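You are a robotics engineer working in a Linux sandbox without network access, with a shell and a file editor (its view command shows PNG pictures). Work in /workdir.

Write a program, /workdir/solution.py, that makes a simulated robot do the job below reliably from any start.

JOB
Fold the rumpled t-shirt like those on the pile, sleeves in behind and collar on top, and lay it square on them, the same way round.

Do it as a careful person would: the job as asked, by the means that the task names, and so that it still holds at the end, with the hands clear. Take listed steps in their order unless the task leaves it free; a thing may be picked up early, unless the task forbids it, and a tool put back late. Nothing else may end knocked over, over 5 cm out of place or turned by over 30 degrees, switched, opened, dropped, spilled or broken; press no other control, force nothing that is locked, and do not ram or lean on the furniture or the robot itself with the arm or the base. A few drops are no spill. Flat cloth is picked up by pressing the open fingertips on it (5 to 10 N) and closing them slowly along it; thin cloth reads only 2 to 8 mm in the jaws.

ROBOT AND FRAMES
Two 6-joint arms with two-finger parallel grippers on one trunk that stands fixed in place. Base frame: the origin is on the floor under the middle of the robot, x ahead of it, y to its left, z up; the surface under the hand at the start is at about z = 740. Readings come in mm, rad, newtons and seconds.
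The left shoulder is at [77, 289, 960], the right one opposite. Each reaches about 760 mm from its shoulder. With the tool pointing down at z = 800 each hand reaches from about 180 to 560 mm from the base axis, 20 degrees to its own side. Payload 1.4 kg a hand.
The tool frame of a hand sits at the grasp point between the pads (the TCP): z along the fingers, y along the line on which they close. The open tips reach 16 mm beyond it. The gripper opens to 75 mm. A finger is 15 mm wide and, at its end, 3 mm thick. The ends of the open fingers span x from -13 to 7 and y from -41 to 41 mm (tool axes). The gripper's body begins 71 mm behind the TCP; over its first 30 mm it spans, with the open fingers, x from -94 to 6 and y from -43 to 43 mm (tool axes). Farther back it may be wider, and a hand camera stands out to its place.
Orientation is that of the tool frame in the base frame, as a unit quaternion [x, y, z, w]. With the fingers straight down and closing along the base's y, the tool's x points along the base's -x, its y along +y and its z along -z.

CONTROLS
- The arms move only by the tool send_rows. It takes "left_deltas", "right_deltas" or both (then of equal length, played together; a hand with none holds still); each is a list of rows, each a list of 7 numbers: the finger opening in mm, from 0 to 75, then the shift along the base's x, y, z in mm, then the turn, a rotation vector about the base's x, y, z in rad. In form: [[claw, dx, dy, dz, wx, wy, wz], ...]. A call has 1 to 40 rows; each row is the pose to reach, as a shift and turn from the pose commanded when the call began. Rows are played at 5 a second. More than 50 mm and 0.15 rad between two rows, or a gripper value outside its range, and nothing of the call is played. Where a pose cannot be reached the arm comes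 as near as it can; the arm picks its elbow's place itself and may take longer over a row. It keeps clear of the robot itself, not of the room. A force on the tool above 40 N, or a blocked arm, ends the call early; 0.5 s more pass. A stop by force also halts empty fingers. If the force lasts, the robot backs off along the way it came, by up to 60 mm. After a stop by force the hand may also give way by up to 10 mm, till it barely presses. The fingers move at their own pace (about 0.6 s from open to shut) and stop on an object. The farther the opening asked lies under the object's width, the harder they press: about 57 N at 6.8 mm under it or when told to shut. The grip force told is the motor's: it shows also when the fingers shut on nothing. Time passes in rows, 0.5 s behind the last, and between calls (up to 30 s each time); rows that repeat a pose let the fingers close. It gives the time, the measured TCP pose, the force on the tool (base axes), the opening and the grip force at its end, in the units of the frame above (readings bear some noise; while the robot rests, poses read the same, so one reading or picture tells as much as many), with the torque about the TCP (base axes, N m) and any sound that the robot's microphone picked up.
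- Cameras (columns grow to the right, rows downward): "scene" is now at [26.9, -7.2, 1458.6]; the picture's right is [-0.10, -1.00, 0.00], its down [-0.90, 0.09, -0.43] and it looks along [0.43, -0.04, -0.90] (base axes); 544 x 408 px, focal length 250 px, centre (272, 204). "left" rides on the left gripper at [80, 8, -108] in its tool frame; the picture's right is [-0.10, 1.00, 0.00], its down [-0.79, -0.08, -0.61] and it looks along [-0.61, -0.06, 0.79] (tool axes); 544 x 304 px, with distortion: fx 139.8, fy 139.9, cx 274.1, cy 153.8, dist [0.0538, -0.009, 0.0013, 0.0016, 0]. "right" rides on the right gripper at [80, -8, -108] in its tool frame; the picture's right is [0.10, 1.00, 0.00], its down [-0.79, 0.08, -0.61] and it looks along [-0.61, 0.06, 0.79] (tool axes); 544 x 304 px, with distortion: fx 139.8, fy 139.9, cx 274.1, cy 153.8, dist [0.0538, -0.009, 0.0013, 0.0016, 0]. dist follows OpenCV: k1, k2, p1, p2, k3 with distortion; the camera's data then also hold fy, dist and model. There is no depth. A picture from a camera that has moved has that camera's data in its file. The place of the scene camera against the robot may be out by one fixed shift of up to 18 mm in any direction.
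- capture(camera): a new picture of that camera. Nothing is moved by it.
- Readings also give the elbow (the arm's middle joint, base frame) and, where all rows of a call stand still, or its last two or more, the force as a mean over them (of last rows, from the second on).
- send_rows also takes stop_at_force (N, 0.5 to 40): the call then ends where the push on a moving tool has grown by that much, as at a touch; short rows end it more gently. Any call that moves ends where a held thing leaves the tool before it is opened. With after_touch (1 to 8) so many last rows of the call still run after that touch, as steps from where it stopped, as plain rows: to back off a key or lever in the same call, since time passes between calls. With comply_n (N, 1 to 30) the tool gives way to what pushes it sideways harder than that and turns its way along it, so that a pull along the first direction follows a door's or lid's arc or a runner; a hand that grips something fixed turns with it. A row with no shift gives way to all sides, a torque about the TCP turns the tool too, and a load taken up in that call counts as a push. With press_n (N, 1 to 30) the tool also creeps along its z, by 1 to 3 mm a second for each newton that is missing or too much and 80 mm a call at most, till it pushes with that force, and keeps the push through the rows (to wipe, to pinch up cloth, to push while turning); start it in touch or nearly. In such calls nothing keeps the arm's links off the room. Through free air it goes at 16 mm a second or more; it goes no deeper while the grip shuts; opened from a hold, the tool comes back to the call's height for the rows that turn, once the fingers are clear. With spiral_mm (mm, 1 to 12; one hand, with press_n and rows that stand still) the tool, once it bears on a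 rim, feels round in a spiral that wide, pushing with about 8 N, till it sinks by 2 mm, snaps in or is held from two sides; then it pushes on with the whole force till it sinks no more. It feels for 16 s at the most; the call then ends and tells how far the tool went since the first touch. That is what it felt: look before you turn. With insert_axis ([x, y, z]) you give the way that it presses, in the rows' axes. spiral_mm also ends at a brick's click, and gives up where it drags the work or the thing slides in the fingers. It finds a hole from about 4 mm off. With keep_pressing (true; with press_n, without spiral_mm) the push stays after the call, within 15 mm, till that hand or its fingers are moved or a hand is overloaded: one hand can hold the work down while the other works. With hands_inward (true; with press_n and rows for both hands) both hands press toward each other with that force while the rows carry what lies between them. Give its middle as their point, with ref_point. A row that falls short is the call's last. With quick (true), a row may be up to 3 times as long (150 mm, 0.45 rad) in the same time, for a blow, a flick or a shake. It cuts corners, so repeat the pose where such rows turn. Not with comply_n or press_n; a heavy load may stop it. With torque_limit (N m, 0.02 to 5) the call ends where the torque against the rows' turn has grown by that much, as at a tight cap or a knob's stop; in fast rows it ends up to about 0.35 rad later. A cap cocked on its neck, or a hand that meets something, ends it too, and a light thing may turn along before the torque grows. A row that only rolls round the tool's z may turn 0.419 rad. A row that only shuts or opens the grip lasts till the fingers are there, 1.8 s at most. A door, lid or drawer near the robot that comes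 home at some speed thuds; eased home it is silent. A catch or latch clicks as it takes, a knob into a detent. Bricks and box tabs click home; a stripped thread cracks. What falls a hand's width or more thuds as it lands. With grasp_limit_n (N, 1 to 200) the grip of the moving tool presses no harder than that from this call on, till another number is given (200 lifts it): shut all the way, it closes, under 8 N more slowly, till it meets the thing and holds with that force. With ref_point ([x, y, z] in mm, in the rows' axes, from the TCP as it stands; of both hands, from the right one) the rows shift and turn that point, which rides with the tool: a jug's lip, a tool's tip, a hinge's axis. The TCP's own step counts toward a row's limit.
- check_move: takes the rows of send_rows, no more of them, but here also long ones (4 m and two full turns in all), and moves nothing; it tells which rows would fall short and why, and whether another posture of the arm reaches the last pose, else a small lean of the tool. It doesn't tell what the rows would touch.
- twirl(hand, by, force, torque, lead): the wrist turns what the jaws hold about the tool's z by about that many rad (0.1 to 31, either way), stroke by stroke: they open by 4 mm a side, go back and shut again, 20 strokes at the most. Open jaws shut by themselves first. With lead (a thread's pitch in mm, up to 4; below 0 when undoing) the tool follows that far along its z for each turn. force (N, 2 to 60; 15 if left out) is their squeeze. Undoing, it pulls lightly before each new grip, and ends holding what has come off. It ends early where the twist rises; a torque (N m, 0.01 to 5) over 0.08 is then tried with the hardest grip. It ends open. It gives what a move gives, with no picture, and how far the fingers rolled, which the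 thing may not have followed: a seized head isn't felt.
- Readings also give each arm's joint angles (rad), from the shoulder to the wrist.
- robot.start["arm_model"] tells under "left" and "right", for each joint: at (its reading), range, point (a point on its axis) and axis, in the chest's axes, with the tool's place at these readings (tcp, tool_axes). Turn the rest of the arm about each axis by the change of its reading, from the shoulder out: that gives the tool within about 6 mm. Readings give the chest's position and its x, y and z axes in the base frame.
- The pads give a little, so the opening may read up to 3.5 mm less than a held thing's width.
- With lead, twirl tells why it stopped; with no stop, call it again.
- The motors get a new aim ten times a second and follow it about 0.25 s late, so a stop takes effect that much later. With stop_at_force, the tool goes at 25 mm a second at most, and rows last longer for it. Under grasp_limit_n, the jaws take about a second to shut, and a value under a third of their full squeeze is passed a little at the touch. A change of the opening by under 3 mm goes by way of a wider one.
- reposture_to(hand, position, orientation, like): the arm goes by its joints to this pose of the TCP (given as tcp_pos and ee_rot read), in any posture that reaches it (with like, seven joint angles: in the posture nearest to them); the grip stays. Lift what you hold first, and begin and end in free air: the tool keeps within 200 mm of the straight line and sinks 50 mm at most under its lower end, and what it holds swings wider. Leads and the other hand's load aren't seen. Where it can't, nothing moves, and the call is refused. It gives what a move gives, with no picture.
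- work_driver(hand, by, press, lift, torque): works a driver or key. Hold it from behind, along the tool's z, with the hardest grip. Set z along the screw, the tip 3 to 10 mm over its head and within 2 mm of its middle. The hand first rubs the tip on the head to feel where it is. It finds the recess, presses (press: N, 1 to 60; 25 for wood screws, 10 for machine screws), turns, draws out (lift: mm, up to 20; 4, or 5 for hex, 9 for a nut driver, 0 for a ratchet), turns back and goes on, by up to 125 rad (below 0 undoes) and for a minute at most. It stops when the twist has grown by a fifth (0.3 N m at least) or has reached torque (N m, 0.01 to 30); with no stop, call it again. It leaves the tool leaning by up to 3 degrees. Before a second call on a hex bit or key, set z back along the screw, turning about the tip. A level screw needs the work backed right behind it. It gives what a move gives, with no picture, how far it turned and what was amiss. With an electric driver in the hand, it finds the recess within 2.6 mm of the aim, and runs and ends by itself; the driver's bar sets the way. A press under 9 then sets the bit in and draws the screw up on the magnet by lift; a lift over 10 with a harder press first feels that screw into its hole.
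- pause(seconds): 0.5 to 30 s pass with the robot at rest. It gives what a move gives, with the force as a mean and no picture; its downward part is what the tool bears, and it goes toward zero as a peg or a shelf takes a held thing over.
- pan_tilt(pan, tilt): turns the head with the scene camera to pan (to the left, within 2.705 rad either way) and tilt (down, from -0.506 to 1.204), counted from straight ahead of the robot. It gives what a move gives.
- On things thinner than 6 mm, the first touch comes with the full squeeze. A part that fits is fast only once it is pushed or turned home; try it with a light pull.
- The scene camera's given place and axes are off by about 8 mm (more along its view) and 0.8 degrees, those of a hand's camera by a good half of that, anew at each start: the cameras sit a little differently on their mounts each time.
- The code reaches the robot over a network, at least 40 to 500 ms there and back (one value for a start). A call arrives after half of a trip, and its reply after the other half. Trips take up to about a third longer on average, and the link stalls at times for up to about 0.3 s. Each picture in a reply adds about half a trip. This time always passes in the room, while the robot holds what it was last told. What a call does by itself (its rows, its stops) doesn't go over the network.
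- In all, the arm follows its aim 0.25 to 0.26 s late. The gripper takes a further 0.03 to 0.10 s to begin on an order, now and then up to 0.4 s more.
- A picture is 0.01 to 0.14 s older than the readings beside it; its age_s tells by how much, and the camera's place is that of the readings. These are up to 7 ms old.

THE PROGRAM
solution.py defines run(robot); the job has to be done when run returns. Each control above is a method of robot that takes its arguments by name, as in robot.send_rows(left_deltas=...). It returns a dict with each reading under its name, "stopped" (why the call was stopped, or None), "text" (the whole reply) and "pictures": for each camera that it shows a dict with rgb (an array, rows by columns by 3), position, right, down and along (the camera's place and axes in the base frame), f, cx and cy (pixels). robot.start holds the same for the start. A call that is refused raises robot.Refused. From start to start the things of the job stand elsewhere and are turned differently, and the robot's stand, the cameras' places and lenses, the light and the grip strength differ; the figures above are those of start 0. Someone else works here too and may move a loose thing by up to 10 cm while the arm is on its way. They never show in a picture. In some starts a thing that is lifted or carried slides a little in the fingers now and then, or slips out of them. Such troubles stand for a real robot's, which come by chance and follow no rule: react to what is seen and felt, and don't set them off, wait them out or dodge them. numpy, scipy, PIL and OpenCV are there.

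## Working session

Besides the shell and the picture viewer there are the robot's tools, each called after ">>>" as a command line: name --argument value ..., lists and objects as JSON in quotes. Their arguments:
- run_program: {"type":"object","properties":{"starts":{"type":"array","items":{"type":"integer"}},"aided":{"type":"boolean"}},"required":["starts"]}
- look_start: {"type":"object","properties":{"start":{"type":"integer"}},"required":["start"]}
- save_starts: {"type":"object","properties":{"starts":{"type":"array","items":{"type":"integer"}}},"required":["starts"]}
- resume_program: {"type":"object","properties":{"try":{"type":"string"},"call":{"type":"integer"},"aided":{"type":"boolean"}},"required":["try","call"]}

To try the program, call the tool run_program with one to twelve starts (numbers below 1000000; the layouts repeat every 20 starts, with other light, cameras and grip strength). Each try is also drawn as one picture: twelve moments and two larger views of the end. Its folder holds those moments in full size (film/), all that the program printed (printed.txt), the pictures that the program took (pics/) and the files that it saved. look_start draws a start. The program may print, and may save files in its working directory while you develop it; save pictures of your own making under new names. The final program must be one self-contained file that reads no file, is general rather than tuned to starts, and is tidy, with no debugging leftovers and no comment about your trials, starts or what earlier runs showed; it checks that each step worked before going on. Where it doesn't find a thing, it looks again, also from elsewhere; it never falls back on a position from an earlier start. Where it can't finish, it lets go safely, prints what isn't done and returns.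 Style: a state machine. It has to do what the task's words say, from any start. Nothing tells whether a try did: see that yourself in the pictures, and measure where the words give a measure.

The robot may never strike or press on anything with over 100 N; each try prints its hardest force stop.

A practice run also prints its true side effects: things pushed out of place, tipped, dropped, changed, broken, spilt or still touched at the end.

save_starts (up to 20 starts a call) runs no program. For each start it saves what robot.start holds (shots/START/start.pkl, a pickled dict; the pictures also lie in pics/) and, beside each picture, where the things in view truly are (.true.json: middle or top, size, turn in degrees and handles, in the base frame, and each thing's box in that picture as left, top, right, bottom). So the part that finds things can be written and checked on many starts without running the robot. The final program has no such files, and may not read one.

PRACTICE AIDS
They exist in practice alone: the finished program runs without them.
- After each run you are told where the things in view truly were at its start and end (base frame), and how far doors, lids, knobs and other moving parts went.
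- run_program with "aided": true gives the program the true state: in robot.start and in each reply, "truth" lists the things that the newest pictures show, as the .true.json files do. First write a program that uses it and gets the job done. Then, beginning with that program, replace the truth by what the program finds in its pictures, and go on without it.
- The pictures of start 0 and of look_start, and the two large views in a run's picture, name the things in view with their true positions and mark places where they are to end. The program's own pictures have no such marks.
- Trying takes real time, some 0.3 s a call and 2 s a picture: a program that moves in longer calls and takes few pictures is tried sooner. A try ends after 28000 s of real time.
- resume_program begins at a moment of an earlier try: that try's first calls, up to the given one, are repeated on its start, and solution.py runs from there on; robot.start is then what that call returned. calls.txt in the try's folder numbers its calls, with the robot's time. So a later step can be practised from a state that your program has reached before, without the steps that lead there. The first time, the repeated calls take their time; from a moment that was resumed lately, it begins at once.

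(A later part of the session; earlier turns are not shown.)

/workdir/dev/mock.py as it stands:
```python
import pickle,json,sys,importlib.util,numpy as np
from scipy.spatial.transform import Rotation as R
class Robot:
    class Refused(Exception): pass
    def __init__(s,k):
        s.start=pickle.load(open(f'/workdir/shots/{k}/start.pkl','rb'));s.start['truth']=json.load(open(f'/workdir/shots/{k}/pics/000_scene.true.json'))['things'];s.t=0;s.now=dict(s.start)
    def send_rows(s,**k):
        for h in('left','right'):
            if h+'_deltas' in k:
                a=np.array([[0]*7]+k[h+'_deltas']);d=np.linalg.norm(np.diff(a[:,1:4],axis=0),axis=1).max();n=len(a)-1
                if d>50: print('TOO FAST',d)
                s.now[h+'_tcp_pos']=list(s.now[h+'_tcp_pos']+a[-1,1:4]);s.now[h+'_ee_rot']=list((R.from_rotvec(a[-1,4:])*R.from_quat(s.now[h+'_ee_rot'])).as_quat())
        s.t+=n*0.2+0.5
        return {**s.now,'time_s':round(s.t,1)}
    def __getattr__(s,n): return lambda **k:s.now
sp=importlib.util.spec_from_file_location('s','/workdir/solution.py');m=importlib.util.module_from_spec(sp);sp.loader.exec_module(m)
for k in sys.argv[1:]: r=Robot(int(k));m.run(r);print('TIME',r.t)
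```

```bash
cd /workdir && ls -la . dev runs | head -150 && cat dev/mk.sh && cat dev/arms.py
```

```text
.:
total 64
drwxr-xr-x  8 agent agent  4096 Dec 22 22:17 .
drwxr-xr-x 22 root  root   4096 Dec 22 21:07 ..
drwxr-xr-x  2 agent agent  4096 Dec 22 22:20 dev
drwxr-xr-x  2 agent agent  4096 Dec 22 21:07 pics
drwxr-xr-x 70 agent agent  4096 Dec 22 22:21 runs
drwxr-xr-x 22 agent agent  4096 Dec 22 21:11 shots
-rw-r--r--  1 agent agent 31593 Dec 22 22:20 solution.py
drwxr-xr-x  3 agent agent  4096 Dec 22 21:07 start0
drwxr-xr-x  2 agent agent  4096 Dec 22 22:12 view

dev:
total 108
drwxr-xr-x 2 agent agent 4096 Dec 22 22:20 .
drwxr-xr-x 8 agent agent 4096 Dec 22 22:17 ..
-rw-r--r-- 1 agent agent 9900 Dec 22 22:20 arms.py
-rw-r--r-- 1 agent agent 4344 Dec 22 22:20 dbg.py
-rw-r--r-- 1 agent agent  344 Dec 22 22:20 e.py
-rw-r--r-- 1 agent agent 2199 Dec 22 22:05 e007.py
-rw-r--r-- 1 agent agent 1160 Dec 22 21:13 kin.py
-rw-r--r-- 1 agent agent 1251 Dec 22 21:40 last.py
-rw-r--r-- 1 agent agent 9206 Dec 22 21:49 lib0.py
-rw-r--r-- 1 agent agent  207 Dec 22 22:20 mk.sh
-rw-r--r-- 1 agent agent 1100 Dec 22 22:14 mock.py
-rw-r--r-- 1 agent agent 6277 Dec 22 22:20 ops.py
-rw-r--r-- 1 agent agent 4869 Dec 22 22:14 shapes.py
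-rw-r--r-- 1 agent agent 1371 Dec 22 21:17 sheet.py
-rw-r--r-- 1 agent agent 5859 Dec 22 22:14 sight.py
-rw-r--r-- 1 agent agent 2000 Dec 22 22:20 t_col.py
-rw-r--r-- 1 agent agent 1250 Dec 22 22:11 t_reg.py
-rw-r--r-- 1 agent agent  686 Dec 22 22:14 t_side.py
-rw-r--r-- 1 agent agent 1657 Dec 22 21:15 vis.py

runs:
total 280
drwxr-xr-x 70 agent agent 4096 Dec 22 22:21 .
drwxr-xr-x  8 agent agent 4096 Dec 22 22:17 ..
drwxr-xr-x  3 agent agent 4096 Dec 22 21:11 002_start0
drwxr-xr-x  4 agent agent 4096 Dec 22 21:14 003_start0
drwxr-xr-x  4 agent agent 4096 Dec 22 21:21 004_start0
drwxr-xr-x  4 agent agent 4096 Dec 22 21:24 005_start0
drwxr-xr-x  4 agent agent 4096 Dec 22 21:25 005_start3
drwxr-xr-x  4 agent agent 4096 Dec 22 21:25 005_start6
drwxr-xr-x  4 agent agent 4096 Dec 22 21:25 005_start7
drwxr-xr-x  4 agent agent 4096 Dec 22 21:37 006_start0
drwxr-xr-x  4 agent agent 4096 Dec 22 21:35 006_start13
drwxr-xr-x  4 agent agent 4096 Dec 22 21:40 006_start2
drwxr-xr-x  4 agent agent 4096 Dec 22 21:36 006_start3
drwxr-xr-x  4 agent agent 4096 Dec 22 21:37 006_start5
drwxr-xr-x  4 agent agent 4096 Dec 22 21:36 006_start6
drwxr-xr-x  4 agent agent 4096 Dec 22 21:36 006_start9
drwxr-xr-x  4 agent agent 4096 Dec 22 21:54 007_start0
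drwxr-xr-x  4 agent agent 4096 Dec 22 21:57 007_start1
drwxr-xr-x  4 agent agent 4096 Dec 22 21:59 007_start11
drwxr-xr-x  4 agent agent 4096 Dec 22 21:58 007_start12
drwxr-xr-x  4 agent agent 4096 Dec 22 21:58 007_start14
drwxr-xr-x  4 agent agent 4096 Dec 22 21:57 007_start16
drwxr-xr-x  4 agent agent 4096 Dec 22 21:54 007_start17
drwxr-xr-x  4 agent agent 4096 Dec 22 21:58 007_start18
drwxr-xr-x  4 agent agent 4096 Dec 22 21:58 007_start2
drwxr-xr-x  4 agent agent 4096 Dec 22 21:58 007_start4
drwxr-xr-x  4 agent agent 4096 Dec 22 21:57 007_start7
drwxr-xr-x  4 agent agent 4096 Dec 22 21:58 007_start8
drwxr-xr-x  4 agent agent 4096 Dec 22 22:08 008_start20
drwxr-xr-x  4 agent agent 4096 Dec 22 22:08 008_start21
drwxr-xr-x  4 agent agent 4096 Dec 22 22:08 008_start22
drwxr-xr-x  4 agent agent 4096 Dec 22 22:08 008_start23
drwxr-xr-x  4 agent agent 4096 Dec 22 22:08 008_start24
drwxr-xr-x  4 agent agent 4096 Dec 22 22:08 008_start25
drwxr-xr-x  4 agent agent 4096 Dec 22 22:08 008_start26
drwxr-xr-x  4 agent agent 4096 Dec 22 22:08 008_start27
drwxr-xr-x  4 agent agent 4096 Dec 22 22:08 008_start28
drwxr-xr-x  4 agent agent 4096 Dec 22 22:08 008_start29
drwxr-xr-x  4 agent agent 4096 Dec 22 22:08 008_start30
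drwxr-xr-x  4 agent agent 4096 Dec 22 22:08 008_start31
drwxr-xr-x  4 agent agent 4096 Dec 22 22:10 009_start32
drwxr-xr-x  4 agent agent 4096 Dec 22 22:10 009_start33
drwxr-xr-x  4 agent agent 4096 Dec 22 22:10 009_start34
drwxr-xr-x  4 agent agent 4096 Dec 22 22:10 009_start35
drwxr-xr-x  4 agent agent 4096 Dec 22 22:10 009_start36
drwxr-xr-x  4 agent agent 4096 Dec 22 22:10 009_start37
drwxr-xr-x  4 agent agent 4096 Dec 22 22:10 009_start38
drwxr-xr-x  4 agent agent 4096 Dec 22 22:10 009_start39
drwxr-xr-x  4 agent agent 4096 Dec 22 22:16 010_start0
drwxr-xr-x  4 agent agent 4096 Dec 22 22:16 010_start1
drwxr-xr-x  4 agent agent 4096 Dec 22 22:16 010_start2
drwxr-xr-x  4 agent agent 4096 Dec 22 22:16 010_start3
drwxr-xr-x  4 agent agent 4096 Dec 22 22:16 010_start4
drwxr-xr-x  4 agent agent 4096 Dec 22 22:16 010_start5
drwxr-xr-x  4 agent agent 4096 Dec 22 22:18 011_start0
drwxr-xr-x  4 agent agent 4096 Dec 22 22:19 011_start1
drwxr-xr-x  4 agent agent 4096 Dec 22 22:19 011_start10
drwxr-xr-x  4 agent agent 4096 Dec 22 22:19 011_start11
drwxr-xr-x  4 agent agent 4096 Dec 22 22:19 011_start2
drwxr-xr-x  4 agent agent 4096 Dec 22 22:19 011_start3
drwxr-xr-x  4 agent agent 4096 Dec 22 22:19 011_start4
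drwxr-xr-x  4 agent agent 4096 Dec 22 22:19 011_start5
drwxr-xr-x  4 agent agent 4096 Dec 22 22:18 011_start6
drwxr-xr-x  4 agent agent 4096 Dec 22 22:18 011_start7
drwxr-xr-x  4 agent agent 4096 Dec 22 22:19 011_start8
drwxr-xr-x  4 agent agent 4096 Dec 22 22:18 011_start9
drwxr-xr-x  4 agent agent 4096 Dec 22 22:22 012_start0
drwxr-xr-x  4 agent agent 4096 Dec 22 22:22 012_start2
drwxr-xr-x  4 agent agent 4096 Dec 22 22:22 012_start3
drwxr-xr-x  4 agent agent 4096 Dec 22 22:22 012_start5
cd /workdir; cat dev/arms.py dev/sight.py dev/shapes.py dev/dbg.py dev/ops.py dev/e.py > solution.py; MOCK=1 python3 dev/mock.py "$@" 2>&1 | grep -E "unreach|JUMP|FAST|TIME|Error|line|^lay|GAP|CAMLOW"; date
import math
from dataclasses import dataclass

import cv2
import numpy as np
from scipy.ndimage import gaussian_filter1d, map_coordinates, maximum_filter1d
from scipy.optimize import least_squares
from scipy.spatial.transform import Rotation

HANDS = ("left", "right")
SIDE = {"left": 1.0, "right": -1.0}
TABLE_Z = 740.0

# ---------------------------------------------------------------- arms

SHOULDER_Z = 960.0
UPPER_ARM, FOREARM, FOREARM_BEND = 264.0, 252.24, 0.2402
TIP = np.array([-3.0, 0.0, 16.0])  # middle of the fingertips in the tool frame
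JOINT_RANGE = np.array([[-2.58, 3.02], [-1.535, 2.059], [0.40, 3.054],
                        [-1.535, 1.535], [0.035, 3.106], [-2.059, 2.059]])


def unit(v):
    v = np.asarray(v, float)
    return v / max(np.linalg.norm(v), 1e-9)


def heading(v):
    return math.atan2(v[1], v[0])


def toward(angle):
    return np.array([math.cos(angle), math.sin(angle)])


def wrap(angle):
    return (angle + math.pi) % (2 * math.pi) - math.pi


def at(xy, height):
    """The point at this height over the table."""
    return np.array([xy[0], xy[1], TABLE_Z + height])


def spin(vector):
    return cv2.Rodrigues(np.asarray(vector, float))[0]


def spin_of(matrix):
    return Rotation.from_matrix(matrix).as_rotvec()


def arm_foot(hand):
    return np.array([60.0, 300.0 * SIDE[hand]])


def bearing(hand, point):
    return heading(np.asarray(point[:2]) - arm_foot(hand))


def tool_axes(yaw, tilt=0.0, lean=0.0):
    """Fingers down and turned by yaw, their tips then raised by tilt toward the heading lean."""
    c, s = math.cos(yaw), math.sin(yaw)
    upright = np.array([[-c, -s, 0], [-s, c, 0], [0, 0, -1.0]])
    return spin([tilt * math.sin(lean), -tilt * math.cos(lean), 0]) @ upright


def yaw_of(axes):
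    tilt, lean = math.acos(np.clip(-axes[2, 2], -1, 1)), heading(axes[:, 2])
    return heading(-spin([-tilt * math.sin(lean), tilt * math.cos(lean), 0]) @ axes[:, 0])


def joint_angles(hand, tip, axes):
    """Inverse kinematics; out of reach, the elbow's angle runs on under its range."""
    x, z = axes[:, 0], axes[:, 2]
    wrist = tip - 182.3 * z - 41.0 * x - [*arm_foot(hand), SHOULDER_Z]
    swing = heading(wrist)
    out = np.array([math.cos(swing), math.sin(swing), 0])
    pitch = math.atan2(-z[2], z @ out)
    r = wrist @ out - 20 - 74 * math.cos(pitch)
    h = wrist[2] + 74 * math.sin(pitch)
    beyond = max(0.0, math.hypot(r, h) - (UPPER_ARM + FOREARM - 0.01))
    d = max(math.hypot(r, h) - beyond, 20.0)
    shoulder = math.pi / 2 - math.atan2(h, r) - math.acos((UPPER_ARM**2 + d * d - FOREARM**2) / (2 * UPPER_ARM * d))
    elbow = FOREARM_BEND + math.acos((d * d - UPPER_ARM**2 - FOREARM**2) / (2 * UPPER_ARM * FOREARM))
    unrolled = -math.sin(pitch) * out - [0, 0, math.cos(pitch)]
    roll = math.atan2(-unrolled @ axes[:, 1], unrolled @ x)
    aside = math.asin(np.clip(z[1] * out[0] - z[0] * out[1], -1, 1))
    return np.array([-SIDE[hand] * swing, shoulder, elbow - beyond / 100, pitch - shoulder - elbow + math.pi / 2,
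                     math.pi / 2 + SIDE[hand] * aside, -SIDE[hand] * roll])


def slack(hand, tip, axes):
    """How far the arm is from the ends of its joints, the roll aside; under 0 it cannot take the pose."""
    q = joint_angles(hand, tip, axes)
    room = np.minimum(q - JOINT_RANGE[:, 0], JOINT_RANGE[:, 1] - q)
    return min(room[0], room[1], room[2] / 3, room[3], room[4])


def least_tilt(hand, tip, axes_for, tilts, wanted=0.15):
    """The first of the tilts that leaves the wanted slack, else the one that leaves most."""
    rooms = []
    for i, tilt in enumerate(tilts):
        rooms.append(slack(hand, tip, axes_for(tilt)))
        if rooms[-1] >= wanted:
            return tilt if i == 0 else float(np.interp(wanted, rooms[-2:], tilts[i - 1:i + 1]))
    return tilts[int(np.argmax(rooms))]


def easy_axes(hand, tip, yaw):
    """The tool as upright as the arm comfortably allows, leaning in the plane of the arm."""
    radius = np.linalg.norm(tip[:2] - arm_foot(hand))
    lean = bearing(hand, tip)
    for _ in range(3):
        lean = bearing(hand, tip) + math.asin(41.0 * math.sin(yaw - lean) / max(radius, 60.0))
    least = np.interp(tip[2], [950, 1100, 1300, 1410, 1540], [0, 0.6, 1.5, 2.0, 2.3])
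    tilt = least_tilt(hand, tip, lambda t: tool_axes(yaw, t, lean), np.arange(least, least + 1.6, 0.08))
    return tool_axes(yaw, tilt, lean)


def level_axes(hand, tip, yaw):
    """The tool as upright as the arm allows with both fingertips at one height."""
    way = 1.0 if math.cos(yaw - bearing(hand, tip)) >= 0 else -1.0
    tilt = least_tilt(hand, tip, lambda t: tool_axes(yaw, t, yaw), way * np.arange(0, 0.81, 0.08))
    return tool_axes(yaw, tilt, yaw)


@dataclass
class Aim:
    """Where a hand is to go; what is None stays as it is."""
    tip: object = None
    yaw: float = None
    grip: float = None
    axes: object = None


class Arms:
    """Moves both hands by their fingertips and keeps track of what was commanded."""

    def __init__(self, robot, reading):
        self.robot, self.reading = robot, reading
        self.tcp, self.turn, self.grip = {}, {}, {}
        for hand in HANDS:
            self.adopt(hand)
            self.grip[hand] = 0.0 if self.opening(hand) < 12 else min(75.0, self.opening(hand))

    def felt(self, hand):
        return np.array(self.reading[hand + "_tcp_pos"]), Rotation.from_quat(self.reading[hand + "_ee_rot"]).as_matrix()

    def adopt(self, hand):
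        self.tcp[hand], self.turn[hand] = self.felt(hand)

    def tip(self, hand):
        return self.tcp[hand] + self.turn[hand] @ TIP

    def felt_tip(self, hand):
        tcp, axes = self.felt(hand)
        return tcp + axes @ TIP

    def opening(self, hand):
        return self.reading[hand + "_opening"]

    @staticmethod
    def leg(hand, start, aim):
        """The way from a (tip, axes, grip) to an aim, as a function of the share gone."""
        tip0, axes0, grip0 = start
        grip1 = grip0 if aim.grip is None else aim.grip
        if aim.tip is None and aim.yaw is None and aim.axes is None:
            return lambda t: (tip0, axes0, grip0 + t * (grip1 - grip0))
        tip1 = tip0 if aim.tip is None else np.asarray(aim.tip, float)
        yaw0 = yaw_of(axes0)
        yaw1 = yaw_of(aim.axes) if aim.axes is not None else yaw0 if aim.yaw is None else aim.yaw
        yaw0, yaw1 = (bearing(hand, p) + wrap(y - bearing(hand, p)) for p, y in ((tip0, yaw0), (tip1, yaw1)))
        off0 = spin_of(axes0 @ easy_axes(hand, tip0, yaw0).T)
        off1 = np.zeros(3) if aim.axes is None else spin_of(aim.axes @ easy_axes(hand, tip1, yaw1).T)

        def pose(t):
            tip = tip0 + t * (tip1 - tip0)
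            easy, off = easy_axes(hand, tip, yaw0 + t * (yaw1 - yaw0)), off0 + t * (off1 - off0)
            share = least_tilt(hand, tip, lambda k: spin(k * off) @ easy, np.linspace(1, 0, 6), wanted=0.03)
            return tip, spin(share * off) @ easy, grip0 + t * (grip1 - grip0)

        return pose

    def plan(self, steps, speed):
        """Rows that lead through the steps, evenly paced and within the limits of a row."""
        hands = [h for h in HANDS if any(h in step for step in steps)]
        rows = [{h: (self.tip(h), self.turn[h], self.grip[h]) for h in hands}]
        shares = np.linspace(0, 1, 13)
        for step in steps:
            legs = {h: self.leg(h, rows[-1][h], step.get(h, Aim())) for h in hands}
            cost = np.full(len(shares) - 1, step.get("rows", 1) / (len(shares) - 1))
            for hand, leg in legs.items():
                poses = [leg(t) for t in shares]
                joints = np.array([joint_angles(hand, *pose[:2]) for pose in poses])
                for i, (a, b) in enumerate(zip(poses, poses[1:])):
                    cost[i] = max(cost[i], np.linalg.norm(b[0] - a[0]) / (0.2 * step.get("speed", speed)),
                                  np.linalg.norm(spin_of(b[1] @ a[1].T)) / 0.135,
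                                  np.abs(joints[i + 1] - joints[i]).max() / 0.3)
            total = np.concatenate([[0], np.cumsum(cost)])
            for t in np.interp(np.linspace(0, total[-1], math.ceil(total[-1] - 1e-6) + 1)[1:], total, shares):
                rows += self.split(rows[-1], {h: leg(t) for h, leg in legs.items()})
        return rows[1:]

    @staticmethod
    def split(a, b):
        """Row b, led up to by more rows if it lies too far from row a."""
        turns = {h: spin_of(b[h][1] @ a[h][1].T) for h in a}
        n = max(math.ceil(max(np.linalg.norm(turns[h]) / 0.148, np.linalg.norm(b[h][0] - a[h][0]) / 47, 1)) for h in a)
        return [{h: (a[h][0] + k / n * (b[h][0] - a[h][0]), spin(k / n * turns[h]) @ a[h][1], b[h][2]) for h in a}
                for k in range(1, n + 1)]

    def send(self, rows, **options):
        deltas = {h + "_deltas": [[float(v) for v in (grip, *(tip - axes @ TIP - self.tcp[h]),
                                                      *spin_of(axes @ self.turn[h].T))]
                                  for tip, axes, grip in (row[h] for row in rows)] for h in rows[0]}
        self.reading = self.robot.send_rows(**deltas, **options)
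        for hand, (tip, axes, grip) in rows[-1].items():
            self.tcp[hand], self.turn[hand] = tip - axes @ TIP, axes
            fell_short = hand + " hand out of reach" in self.reading["text"]
            if self.reading["stopped"] or np.linalg.norm(self.felt_tip(hand) - tip) > (12 if fell_short else 45):
                self.adopt(hand)
            if not self.reading["stopped"]:
                self.grip[hand] = grip
        return not self.reading["stopped"]

    def move(self, *steps, speed=220.0, **options):
        """Goes through the steps, each a dict of an Aim per hand and maybe its own "speed" or least "rows"."""
        rows = self.plan(steps, speed)
        return all(self.send(rows[k:k + 40], **options) for k in range(0, len(rows), 40))
```

```bash
cd /workdir && cat dev/sight.py && cat dev/shapes.py
```

```text
# ---------------------------------------------------------------- sight

CELL = 2.0  # mm per cell of a plan view
PLAN_LOW, PLAN_HIGH = np.array([100.0, -900.0]), np.array([1000.0, 900.0])
PLAN = np.stack(np.meshgrid(*(np.arange(a, b, CELL) for a, b in zip(PLAN_LOW, PLAN_HIGH)), indexing="ij"), -1)


def across(v):
    """The vector turned a quarter to the left."""
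    v = np.asarray(v, float)
    return np.stack([-v[..., 1], v[..., 0]], -1)


def disc(radius):
    return cv2.getStructuringElement(cv2.MORPH_ELLIPSE, (2 * round(radius) + 1,) * 2)


def sample(plan, points):
    cells = (np.asarray(points, float) - PLAN_LOW) / CELL
    return map_coordinates(plan, cells.reshape(-1, 2).T, float, order=1, mode="nearest").reshape(cells.shape[:-1])


def depth_in(mask):
    """For each cell how far it lies inside the mask, in mm; outside it is negative."""
    inside, outside = (cv2.distanceTransform(np.uint8(m), cv2.DIST_L2, cv2.DIST_MASK_PRECISE) for m in (mask, ~mask))
    return cv2.GaussianBlur(CELL * np.where(mask, inside - 0.5, 0.5 - outside), (0, 0), 1.0)


def filled(polygon):
    cells = np.int32(np.round(16 * (np.asarray(polygon) - PLAN_LOW)[:, ::-1] / CELL))
    return cv2.fillPoly(np.zeros(PLAN.shape[:2], np.uint8), [cells], 1, shift=4) > 0


def outlines(mask, least_area):
    """The outlines in a plan view, anticlockwise from above, the largest first."""
    found = cv2.findContours(np.uint8(mask), cv2.RETR_EXTERNAL, cv2.CHAIN_APPROX_NONE)[0]
    found = sorted((c for c in found if cv2.contourArea(c) * CELL**2 > least_area), key=cv2.contourArea, reverse=True)
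    return [PLAN_LOW + CELL * c[:, 0, ::-1] for c in found]


class Picture:
    """A camera's picture, with what is cloth and what is bare table in it."""

    def __init__(self, data):
        self.rgb = np.asarray(data["rgb"])
        self.place = np.array(data["position"], float)
        self.axes = np.array([data["right"], data["down"], data["along"]], float).T
        self.lens = np.array([[data["f"], 0, data["cx"] - 0.5], [0, data.get("fy", data["f"]), data["cy"] - 0.5], [0, 0, 1]])
        self.distortion = np.array(data.get("dist", np.zeros(5)), float)
        colour = cv2.GaussianBlur(np.float32(self.rgb), (0, 0), 0.7) + 8
        tint = np.log(colour[..., 2] / colour[..., 0])
        bluish = (tint > 0.15) & (colour[..., 2] > 60)
        self.tint = tint - (np.median(tint[bluish]) if bluish.sum() > 200 else 0.4)  # 0 on cloth, -0.9 on wood
        self.light = colour.mean(axis=2)
        sure = cv2.morphologyEx(np.uint8(self.tint > -0.25), cv2.MORPH_OPEN, np.ones((2, 2)))
        self.cloth = np.where(cv2.dilate(sure, disc(3)), self.tint + 0.5, -0.4).astype(np.float32)

    def rays(self, pixels):
        flat = cv2.undistortPoints(np.float64(pixels).reshape(-1, 1, 2), self.lens, self.distortion)[:, 0]
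        return np.column_stack([flat, np.ones(len(flat))]) @ self.axes.T

    def plan(self, image, height, beyond=0):
        """An image of the scene camera as seen from straight above, true for things at this height."""
        seen = (np.dstack([PLAN, np.full(PLAN.shape[:2], TABLE_Z + height)]) - self.place) @ self.axes @ self.lens.T
        pixels = np.float32(seen[..., :2] / np.maximum(seen[..., 2:], 1.0))
        return cv2.remap(image, pixels, None, cv2.INTER_LINEAR, borderValue=beyond)

    def cloth_edges(self):
        """The pixels where cloth ends on bare table, and for each a pixel just outside."""
        found = cv2.findContours(np.uint8(self.cloth > 0), cv2.RETR_EXTERNAL, cv2.CHAIN_APPROX_NONE)[0]
        edges, outside = [np.zeros((0, 2))], [np.zeros((0, 2))]
        for line in (np.float64(c[:, 0]) for c in found if len(c) > 60):
            along = np.roll(line, -3, 0) - np.roll(line, 3, 0)
            out = across(along) / np.maximum(np.linalg.norm(along, axis=1, keepdims=True), 1)
            tint, light = (map_coordinates(m, (line + 5 * out).T[::-1], order=1) for m in (self.tint, self.light))
            bare = (tint < -0.68) & (light > 65)
            edges.append((line + 0.5 * out)[bare])
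            outside.append((line + 2 * out)[bare])
        return np.vstack(edges), np.vstack(outside)


def hit(origin, rays, height):
    """Where rays come down to a height over the table."""
    return origin[:2] + rays[:, :2] * ((origin[2] - TABLE_Z - height) / np.maximum(-rays[:, 2:], 1e-3))


def hand_offset(picture, tip, depth, thickness, guess):
    """Matches the cloth's edges in a hand's picture with a plan view.

    Gives how far the fingertips lie, in that view, from where they are read, and the share of the edges that match.
    """
    edges, outside = (p[::3] for p in picture.cloth_edges())
    if len(edges) < 12:
        return np.zeros(2), 0.0
    rays = picture.rays(edges)
    points = hit(picture.place, rays, thickness)
    near = (np.linalg.norm(points - tip[:2], axis=1) < 230) & (sample(depth, points + guess) > -55)
    if near.sum() < 12:
        return np.zeros(2), 0.0
    rays, points = rays[near], points[near]
    out = hit(picture.place, picture.rays(outside[near]), thickness) - points
    slope = np.sum(out * rays[:, :2], axis=1) / np.maximum(np.linalg.norm(out, axis=1), 1e-6) / -rays[:, 2]
    doubt = 2.5 + np.linalg.norm(points - tip[:2], axis=1) / 50 + np.maximum(10 * slope, -3 * slope)

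    def misses(p):
        turn = spin(p[3:])
        return sample(depth, hit(tip + p[:3] + turn @ (picture.place - tip), rays @ turn.T, thickness)) / doubt

    def costs(p):
        miss = misses(p)
        return np.concatenate([0.6 * miss / (1 + (miss / 2) ** 2) ** 0.25, (p - first) / [12, 12, 3, 0.03, 0.03, 0.03]])

    first = np.concatenate([guess, np.zeros(4)])
    best = least_squares(costs, first, x_scale=[5, 5, 5, 0.03, 0.03, 0.03], max_nfev=25).x
    hand_offset.last = best
    return best[:2], float(np.mean(np.abs(misses(best)) < 1.5))


class Offsets:
    """Learns, from the hand cameras, where in the scene camera's plan view a hand truly is."""

    def __init__(self):
        self.places, self.found = [], []

    @staticmethod
    def kinship(a, b):
        (hand_a, p), (hand_b, q) = a, b
        camera = 20.0**2 + 0.02**2 * (p - [450, 0]) @ (q - [450, 0])
        return camera + (hand_a == hand_b) * (4.0**2 + 5.0**2 * math.exp(-np.sum((p - q) ** 2) / 200.0**2))

    def add(self, hand, point, offset):
        self.places.append((hand, np.array(point[:2])))
        self.found.append(offset)

    def get(self, hand, point):
        if not self.places:
            return np.zeros(2)
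        among = np.array([[self.kinship(a, b) for a in self.places] for b in self.places])
        to_point = np.array([self.kinship(a, (hand, np.array(point[:2]))) for a in self.places])
        return to_point @ np.linalg.solve(among + 4.0**2 * np.eye(len(among)), np.array(self.found))


# ---------------------------------------------------------------- shapes

@dataclass
class Box:
    """A rectangle on the table; its length lies along the heading yaw."""
    centre: np.ndarray
    yaw: float
    length: float
    width: float

    def point(self, ahead, left):
        return self.centre + ahead * toward(self.yaw) + left * across(toward(self.yaw))

    def local(self, points):
        return (points - self.centre) @ np.array([toward(self.yaw), across(toward(self.yaw))]).T

    def corners(self, margin=0.0):
        return np.array([self.point(a * (self.length / 2 + margin), b * (self.width / 2 + margin))
                         for a, b in ((1, 1), (-1, 1), (-1, -1), (1, -1))])


def fit_box(outline, yaw):
    """The rectangle that runs along most of an outline, its length nearest to the heading yaw."""
    turned = math.radians(cv2.minAreaRect(np.float32(outline))[2])
    yaw += wrap(4 * (turned - yaw)) / 4
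    rough = Box(outline.mean(axis=0), yaw, 0, 0)
    low, high = np.percentile(rough.local(outline), [7, 93], axis=0)

    def misses(p):
        return (np.abs(Box(p[:2], *p[2:]).local(outline)) - p[3:] / 2).max(axis=1)

    p = least_squares(misses, [*rough.point(*(low + high) / 2), yaw, *(high - low)],
                      loss="cauchy", f_scale=6.0, x_scale=[1, 1, 0.005, 1, 1]).x
    return Box(p[:2], *p[2:])


def evenly(outline):
    """The outline with a point for each mm."""
    closed = gaussian_filter1d(outline, 1.0, axis=0, mode="wrap")[[*range(len(outline)), 0]]
    way = np.concatenate([[0], np.cumsum(np.linalg.norm(np.diff(closed, axis=0), axis=1))])
    return np.column_stack([np.interp(np.arange(way[-1]), way, c) for c in closed.T])


def fit_line(points):
    """A point on the line, its direction from the first point to the last, and how far the points stray."""
    middle = points.mean(axis=0)
    direction = np.linalg.svd(points - middle, full_matrices=False)[2][0]
    direction *= np.sign(direction @ (points[-1] - points[0]))
    return middle, direction, float(np.std((points - middle) @ across(direction)))


def crossing(p, d, q, e):
    return p + d * ((q - p) @ across(e)) / (d @ across(e))


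@dataclass
class Side:
    """A side of the shirt: its hem corner and the directions up the side seam and into the cloth."""
    corner: np.ndarray
    up: np.ndarray
    inward: np.ndarray
    stray: float
    beyond: np.ndarray  # the outline from the corner on, up the seam and round the sleeve


def find_sides(outline):
    """The square corners of an outline from which a straight edge as long as a side seam starts, straightest first."""
    line, sides = evenly(outline), []
    before, after = line - np.roll(line, 35, 0), np.roll(line, -35, 0) - line
    bend = np.arctan2(np.sum(across(before) * after, axis=1), np.sum(before * after, axis=1))
    for i in np.flatnonzero((bend > 1.0) & (bend == maximum_filter1d(bend, 71, mode="wrap"))):
        for way in (1, -1):
            path = line[(i + way * np.arange(len(line))) % len(line)]
            hem, foot, seam = fit_line(path[-8:-50:-1]), fit_line(path[8:80]), fit_line(path[10:310])
            if abs(hem[1] @ foot[1]) < 0.45:
                sides.append(Side(crossing(*hem[:2], *foot[:2]), seam[1], way * across(seam[1]), seam[2], path))
    return sorted(sides, key=lambda side: side.stray)


def find_pile(picture):
    """The top shirt of the pile: the patch of cloth that fills a rectangle of the size of a folded shirt."""
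    both = (picture.plan(picture.cloth, PILE_HEIGHT - 5, -1) > 0) & (picture.plan(picture.cloth, 5, -1) > 0)
    both = cv2.morphologyEx(np.uint8(both), cv2.MORPH_OPEN, disc(6))
    for outline in outlines(both, 50000):
        box = fit_box(outline, 0.0)
        if box.length < 450 and box.width < 350 and (np.abs(box.local(outline)) - [box.length / 2, box.width / 2]).max() < 25:
            return box
    return None


PILE_HEIGHT = 39.0
```

```bash
cd /workdir && cat dev/dbg.py && cat dev/ops.py && cat dev/e.py && cat dev/mock.py && cat dev/last.py
```

```text
import time
T0 = time.time()
np.set_printoptions(precision=1, suppress=True, linewidth=200)
SIG = np.array([[317.2, 103.4, 963.5, 307.9, -128.8, 987.9], [304.5, 138.2, 997.9, 311.2, -127.4, 963.7], [319.5, 98.1, 963.7, 300.6, -145.6, 1005.0], [307.1, 130.4, 963.4, 317.5, -104.7, 963.4], [257.9, 93.8, 1014.8, 300.7, -145.7, 985.7], [320.5, 101.1, 963.2, 343.8, -194.7, 963.2], [262.8, 78.8, 1001.2, 350.6, -182.3, 963.4], [255.1, 97.1, 1017.7, 314.6, -115.6, 963.0], [302.7, 144.1, 963.1, 257.3, -94.1, 1018.6], [306.3, 133.7, 963.1, 266.2, -59.6, 963.3], [283.3, 177.3, 998.0, 272.1, -25.4, 963.6], [256.2, 94.2, 1009.5, 339.1, -203.3, 963.1], [353.1, 179.0, 963.4, 319.6, -100.5, 963.4], [310.6, 122.2, 998.7, 249.1, -111.6, 1025.0], [324.3, 87.0, 963.3, 302.3, -141.6, 963.5], [272.0, 40.4, 963.1, 293.7, -265.2, 1009.1], [317.0, 107.1, 985.0, 292.1, -161.6, 985.8], [316.4, 114.2, 962.8, 314.2, -116.4, 963.3], [321.1, 95.9, 963.2, 300.9, -145.5, 1003.3], [315.4, 110.0, 963.4, 312.1, -120.2, 963.4]])
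def layout(robot): return int(np.argmin(np.linalg.norm(SIG - (robot.start['left_tcp_pos'] + robot.start['right_tcp_pos']), axis=1)))
import builtins, os
def print(*a):
    if os.environ.get('MOCK'): builtins.print(*a)
    else:
        with open('log.txt', 'a') as f: builtins.print(*a, file=f)


def balls(hand, tip, axes):
    q=joint_angles(hand,tip,axes);out=np.array([*toward(-SIDE[hand]*q[0]),0]);up=np.array([0,0,1.])
    sh=np.array([*arm_foot(hand),SHOULDER_Z])+20*out;el=sh+UPPER_ARM*(math.sin(q[1])*out+math.cos(q[1])*up)
    pitch=q[3]+q[1]+q[2]-math.pi/2;w=tip-182.3*axes[:,2]-41*axes[:,0];pj=w-74*(math.cos(pitch)*out-math.sin(pitch)*up)
    T=lambda *v:tip+axes@(np.array(v,float)-TIP)
    return np.array([sh,(sh+el)/2,el,(el+pj)/2,(el+3*pj)/4,pj,w,T(-44,0,-125),T(-44,0,-85),T(90,0,-112),T(-15,0,-35)])
RAD=np.array([65,55,70,55,55,60,65,55,62,38,40.])
class Bot(Arms):
    def __init__(s, robot):
        r = robot.start if 'left_tcp_pos' in robot.start else robot.pause(seconds=0.5)
        super().__init__(robot, r)
    def show(s, tag='', hands=HANDS):
        for h in hands:
            print(tag, 't', s.reading['time_s'], 'real', int(time.time() - T0), h[0], s.tip(h).round(), 'err', s.felt_tip(h) - s.tip(h), 'F', np.array(s.reading.get(h + '_mean force', s.reading[h + '_ft_force'])), 'open', s.reading[h + '_opening'], s.reading[h + '_gripper_force'])
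    def send(s, rows, **kw):
        for h in rows[0]:
            last = joint_angles(h, s.tip(h), s.turn[h])
            for r in rows:
                q = joint_angles(h, *r[h][:2]); m = slack(h, *r[h][:2])
                if m < 0: print('  unreachable', h, r[h][0], round(m, 2), np.degrees(q))
                elif np.abs(q - last).max() > 0.36: print('  JUMP', h, r[h][0], np.degrees(q - last))
                last = q
        if len(rows[0]) == 2:
            G = np.array([np.linalg.norm(balls('left', *r['left'][:2])[:, None] - balls('right', *r['right'][:2]), axis=2) - RAD[:, None] - RAD for r in rows])
            i = np.unravel_index(G.argmin(), G.shape)
            if G.min() < 25: print('  GAP', int(G.min()), np.array(i), rows[i[0]]['left'][0], rows[i[0]]['right'][0])
        for h in rows[0]:
            low = min(balls(h, *r[h][:2])[9, 2] for r in rows) - 30
            if low < 785: print('  CAMLOW', h, int(low), rows[-1][h][0])
        ok = super().send(rows, **kw)
        extra = [l for l in s.reading['text'].split('\n') if not l.startswith(('time_s', 'left_', 'right_', 'chest', 'head', 'left joints', 'right joints', 'stops so far'))]
        if extra: print('  NOTE', extra)
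        if not ok: s.show('stop')
        return ok
    def snap(s, cam='scene'):
        r = s.robot.capture(camera=cam)
        for t in r.get('truth', []):
            if 'neck' in t:
                s.truth = t
                if cam == 'scene': print('  truth', np.int_(t['own_corners']).tolist(), 'neck', np.int_(t['neck']).tolist(), 'open', t['lies_open'], 'top', t['top_z'], {k: v for k, v in t.items() if k not in ('own_corners', 'neck', 'lies_open', 'top_z', 'name', 'box', 'corners', 'centre')})
            elif t['centre'][2] > 760: s.pile = t
        return r['pictures'][cam]
    def park(s):
        s.move({h: Aim([200, 560 * SIDE[h], 1000.], 0.3 * SIDE[h]) for h in HANDS})
def P(xy, z): return np.array([xy[0], xy[1], z], float)
class Fail(Exception): pass
class Job:
    def __init__(s, robot, dry=False):
        s.b = Bot(robot); s.off = Offsets(); s.dry = dry; s.pile = None
    def mv(s, *a, **k):
        if not s.b.move(*a, **k): raise Fail(s.b.reading['stopped'])
    def R(s, h, xy, height): return at(np.asarray(xy) - s.off.get(h, xy), height)
    def look(s, pile=True):
        s.b.move({h: Aim([230, 560 * SIDE[h], 1010.], 0.3 * SIDE[h], 62) for h in HANDS}, speed=235)
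        if s.dry: return
        s.pic = Picture(s.b.snap()); m = s.pic.plan(s.pic.cloth, 4, -1) > 0
        if pile: s.pile = find_pile(s.pic) or s.pile
        o = outlines(m & ~filled(s.pile.corners(45)), 15000)
        if o: s.outline = o[0]; s.depth = depth_in(filled(s.outline))
        print('LOOK t', s.b.reading['time_s'], 'real', int(time.time() - T0))
    def pinch(s, spots, floor=0, op=62, see=True, up=35):
        b = s.b; H = list(spots); floor += 70 * s.dry
        A = lambda hs, gr=None, **k: {**k, **{h: Aim(s.R(h, spots[h][0], floor + (hs[h] if isinstance(hs, dict) else hs)) - sag[h], grip=gr, axes=level_axes(h, s.R(h, spots[h][0], floor + 10), spots[h][1])) for h in H}}
        sag = {h: np.zeros(3) for h in H}
        s.mv(A(130, op), A(55, op), speed=235)
        for h in H:
            tip = b.felt_tip(h); sag[h] = np.array([*(tip - b.tip(h))[:2], 0])
            if not s.dry:
                pic = Picture(b.snap(h))
                if see:
                    o, q = hand_offset(pic, tip, s.depth, 4, s.off.get(h, tip)); print('  reg', h, 'guess', s.off.get(h, tip), o, round(q, 2))
                    if q > 0.75: s.off.add(h, tip, o)
        s.mv(A(0), speed=110); b.show('press', H)
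        s.mv(A({h: min(18, b.felt_tip(h)[2] - TABLE_Z - floor) - 7 for h in H}), {h: Aim(grip=0) for h in H}); b.show('closed', H)
        s.mv(A(up), speed=80); b.show('up', H)
        if not s.dry and not all(b.opening(h) > 0.7 for h in H): raise Fail('empty')
    def let_go(s, way, hands=HANDS, far=40):
        b = s.b; w = np.array([*way, 0.]) * far
        s.mv({h: Aim(grip=24) for h in hands}, {'speed': 120, **{h: Aim(b.tip(h) + w, axes=b.turn[h]) for h in hands}}, {h: Aim(b.tip(h) + w + [0, 0, 110]) for h in hands})
    def fetch(s, slide):
        o = s.outline; row = o[np.abs(o[:, 0] - 280) < 3, 1]; d = 125 if o[:, 0].min() < 205 else 90
        spots = {'left': (np.array([280, row.max() - 35]), 0), 'right': (np.array([280, row.min() + 30]), 0)}
        if row.max() - row.min() < 290:
            x = o[np.argmax(o[:, 1] - 0.5 * o[:, 0])]; row = o[np.abs(o[:, 0] - x[0]) < 3, 1]
            spots = {'left': (x + [5, -35], 0), 'right': (np.array([x[0], row.min() + 30]), 0)}
        s.pinch(spots, up=25)
        s.mv({h: Aim(s.b.tip(h) + [d, 0, 0]) for h in HANDS}); s.let_go([0, 0])
    def spread(s, hem, hem_yaw, sh, span=590, drag=0):
        b = s.b; s.pinch({'left': (sh, -1.57), 'right': (hem, hem_yaw)})
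        y = -175
        W = lambda x, h, less=0, **k: {**k, 'left': Aim(at([x, y + span - less], h), -1.4), 'right': Aim(at([x, y], h + 20 * (h > 200)), -1.4)}
        s.mv({'left': Aim([330, y + 450, 950], -1.4), 'right': Aim([520, y, 950], -1.3)}, W(380, 460, 25), W(320, 590), W(262, 570, speed=120), {'rows': 2},
             W(310, 520), W(505 + drag, 390), W(660 + drag, 240), W(745, 120), W(750, 45), speed=210)
        b.show('laid'); s.let_go([0, 0])
    def sides(s, hem, sh, yaw, turn=119, tight=0, skew=-0.1, x0=300, low=14):
        b = s.b; s.pinch({'left': (sh, yaw), 'right': (hem, yaw)})
        span = np.linalg.norm(b.tip('left') - b.tip('right')) + tight
        o = np.array([x0, max(s.pile.corners()[:, 1].max() + 110, -260)]); e = toward(skew)
        W = lambda x, h, **k: {**k, 'left': Aim(at(o + x * e + span * across(e), h), skew - 1.5), 'right': Aim(at(o + x * e, h), skew - 1.5)}
        s.mv(W(200, 250), W(110, 500), W(-10, 500, speed=150), {'rows': 2}, W(90, 440), W(253 + turn - 110, 340), W(253 + turn, 232), W(232, 232), W(10, low + 15, speed=170), W(-8, low, speed=100), speed=210)
        b.show('laid'); s.let_go(-e)
    def halve(s, near, far, yaw, lay, reach=670, hang=335, tw=0.55):
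        b = s.b; s.pinch({'left': (near, yaw + tw), 'right': (far, yaw + tw)})
        mid = (b.tip('left') + b.tip('right'))[:2] / 2; span = np.linalg.norm(b.tip('left') - b.tip('right')) - 4
        def W(c, a, h, hl=0, **k):
            n = across(toward(a)) * span / 2
            return {**k, 'left': Aim(at(c + n, h + hl), a - 1.57 + tw), 'right': Aim(at(c - n, h), a - 1.57 + tw)}
        e = toward(lay); L = np.array([295., 0])
        while np.linalg.norm(L - arm_foot('left')) < reach and np.linalg.norm(L + (hang + 10) * e - arm_foot('left')) < 735: L[1] -= 5
        c = L - across(e) * span / 2; print('lay', L, c)
        s.mv(W(mid, yaw + 1.57, 330), W(mid + [50, -50], (yaw + 1.57 + lay) / 2, hang + 70), W(c + (hang + 10) * e, lay, hang + 70, speed=180), {'rows': 2})
        b.show('hang')
        if not s.dry: b.snap(); b.snap('right')
        s.mv(W(c + (hang - 20) * e, lay, hang + 25), W(c + 150 * e, lay, 210), W(c + 15 * e, lay, 70, -20), W(c, lay, 54, -30, speed=100), speed=170)
        b.show('laid'); s.let_go(-e)
        s.packet = Box(c + s.off.get('right', c) + (352 / 2 - 22) * e, lay, 352, 278)
    def pull(s, mode):
        b = s.b; p, g = s.packet, s.pile; da = wrap(g.yaw + 0.026 - p.yaw); d = g.point(6, 0) - p.centre
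        f = toward(heading(d) - da / 2); e = np.clip(17000 * da / np.linalg.norm(d), -110, 110)
        q = p.centre - e * across(f); inset = 18 if mode == 'across' else 24
        while (np.abs(p.local(q + f)) < [p.length / 2 - inset, p.width / 2 - inset]).all(): q = q + f
        loc = p.local(q); print('pull', d, da, 'at', loc)
        yaw = p.yaw if mode == 'across' else p.yaw - 1.57
        s.pinch({'right': (q, yaw)}, floor=PILE_HEIGHT - 2, op=66, see=False, up=20)
        steps = []
        for t in np.linspace(0, 1, 5)[1:]:
            bx = Box(p.centre + t * np.linalg.norm(d) * toward(heading(d) - (1 - t) * da / 2), p.yaw + t * da, 0, 0)
            steps.append({'right': Aim(s.R('right', bx.point(*loc) - 20 * f * (mode == 'across'), PILE_HEIGHT + 16 + 70 * s.dry), yaw + t * da)})
        s.mv(*steps, speed=100); b.show('pulled', ['right']); s.let_go(f, ['right'])
def run(robot):
    k = layout(robot); j = Job(robot, True); j.pile = Box(np.array([450., -540]), 0, 342, 271); A = np.array
    robot.pan_tilt(pan=0, tilt=1.0); j.look()
    sk = [-0.05, -0.1, -0.15][k % 3]; e = toward(sk); o = A([280, [-260, -170][k // 3]]) + 304 * across(e)
    j.halve(o, o + 226 * e, sk, [0, 0.18, 0.35][k % 3]); j.look()
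import pickle,json,sys,importlib.util,numpy as np
from scipy.spatial.transform import Rotation as R
class Robot:
    class Refused(Exception): pass
    def __init__(s,k):
        s.start=pickle.load(open(f'/workdir/shots/{k}/start.pkl','rb'));s.start['truth']=json.load(open(f'/workdir/shots/{k}/pics/000_scene.true.json'))['things'];s.t=0;s.now=dict(s.start)
    def send_rows(s,**k):
        for h in('left','right'):
            if h+'_deltas' in k:
                a=np.array([[0]*7]+k[h+'_deltas']);d=np.linalg.norm(np.diff(a[:,1:4],axis=0),axis=1).max();n=len(a)-1
                if d>50: print('TOO FAST',d)
                s.now[h+'_tcp_pos']=list(s.now[h+'_tcp_pos']+a[-1,1:4]);s.now[h+'_ee_rot']=list((R.from_rotvec(a[-1,4:])*R.from_quat(s.now[h+'_ee_rot'])).as_quat())
        s.t+=n*0.2+0.5
        return {**s.now,'time_s':round(s.t,1)}
    def __getattr__(s,n): return lambda **k:s.now
sp=importlib.util.spec_from_file_location('s','/workdir/solution.py');m=importlib.util.module_from_spec(sp);sp.loader.exec_module(m)
for k in sys.argv[1:]: r=Robot(int(k));m.run(r);print('TIME',r.t)
import sys;sys.path.insert(0,'/workdir/dev')
from vis import *
import argparse
ap=argparse.ArgumentParser();ap.add_argument('run');ap.add_argument('-i',default='-1');ap.add_argument('-n',type=int,default=3);ap.add_argument('-s',type=float,default=0.45);ap.add_argument('-r',default='100,950,-450,650');ap.add_argument('-z',type=float,default=742);ap.add_argument('-c',default='scene');ap.add_argument('--raw',action='store_true');ap.add_argument('-k',default='')
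a=ap.parse_args();r=list(map(int,a.r.split(',')));ims=[]
for d in sorted(sum([glob.glob(f'/workdir/runs/{x}_*') for x in a.run.split(',')],[]),key=lambda p:(os.path.basename(p)[:3],int(p.split('start')[-1].split('_')[0]))):
    if a.k and d.split('start')[-1] not in a.k.split(','): continue
    ps=sorted(glob.glob(d+f'/pics/*_{a.c}.png'))
    for i in a.i.split(','):
        try: p=ps[int(i)]
        except IndexError: ims.append(np.zeros((9,9,3),np.uint8));continue
        im=cv2.resize(cv2.imread(p),None,fx=a.s,fy=a.s,interpolation=cv2.INTER_AREA) if a.raw else ortho(load(p),z=a.z,xr=r[:2],yr=r[2:],s=a.s)
        cv2.putText(im,os.path.basename(d)+' '+os.path.basename(p)[:3],(30,im.shape[0]-5),0,0.5,(0,255,255));ims.append(im)
cv2.imwrite('/workdir/view/a.png',tile(ims,a.n))
```

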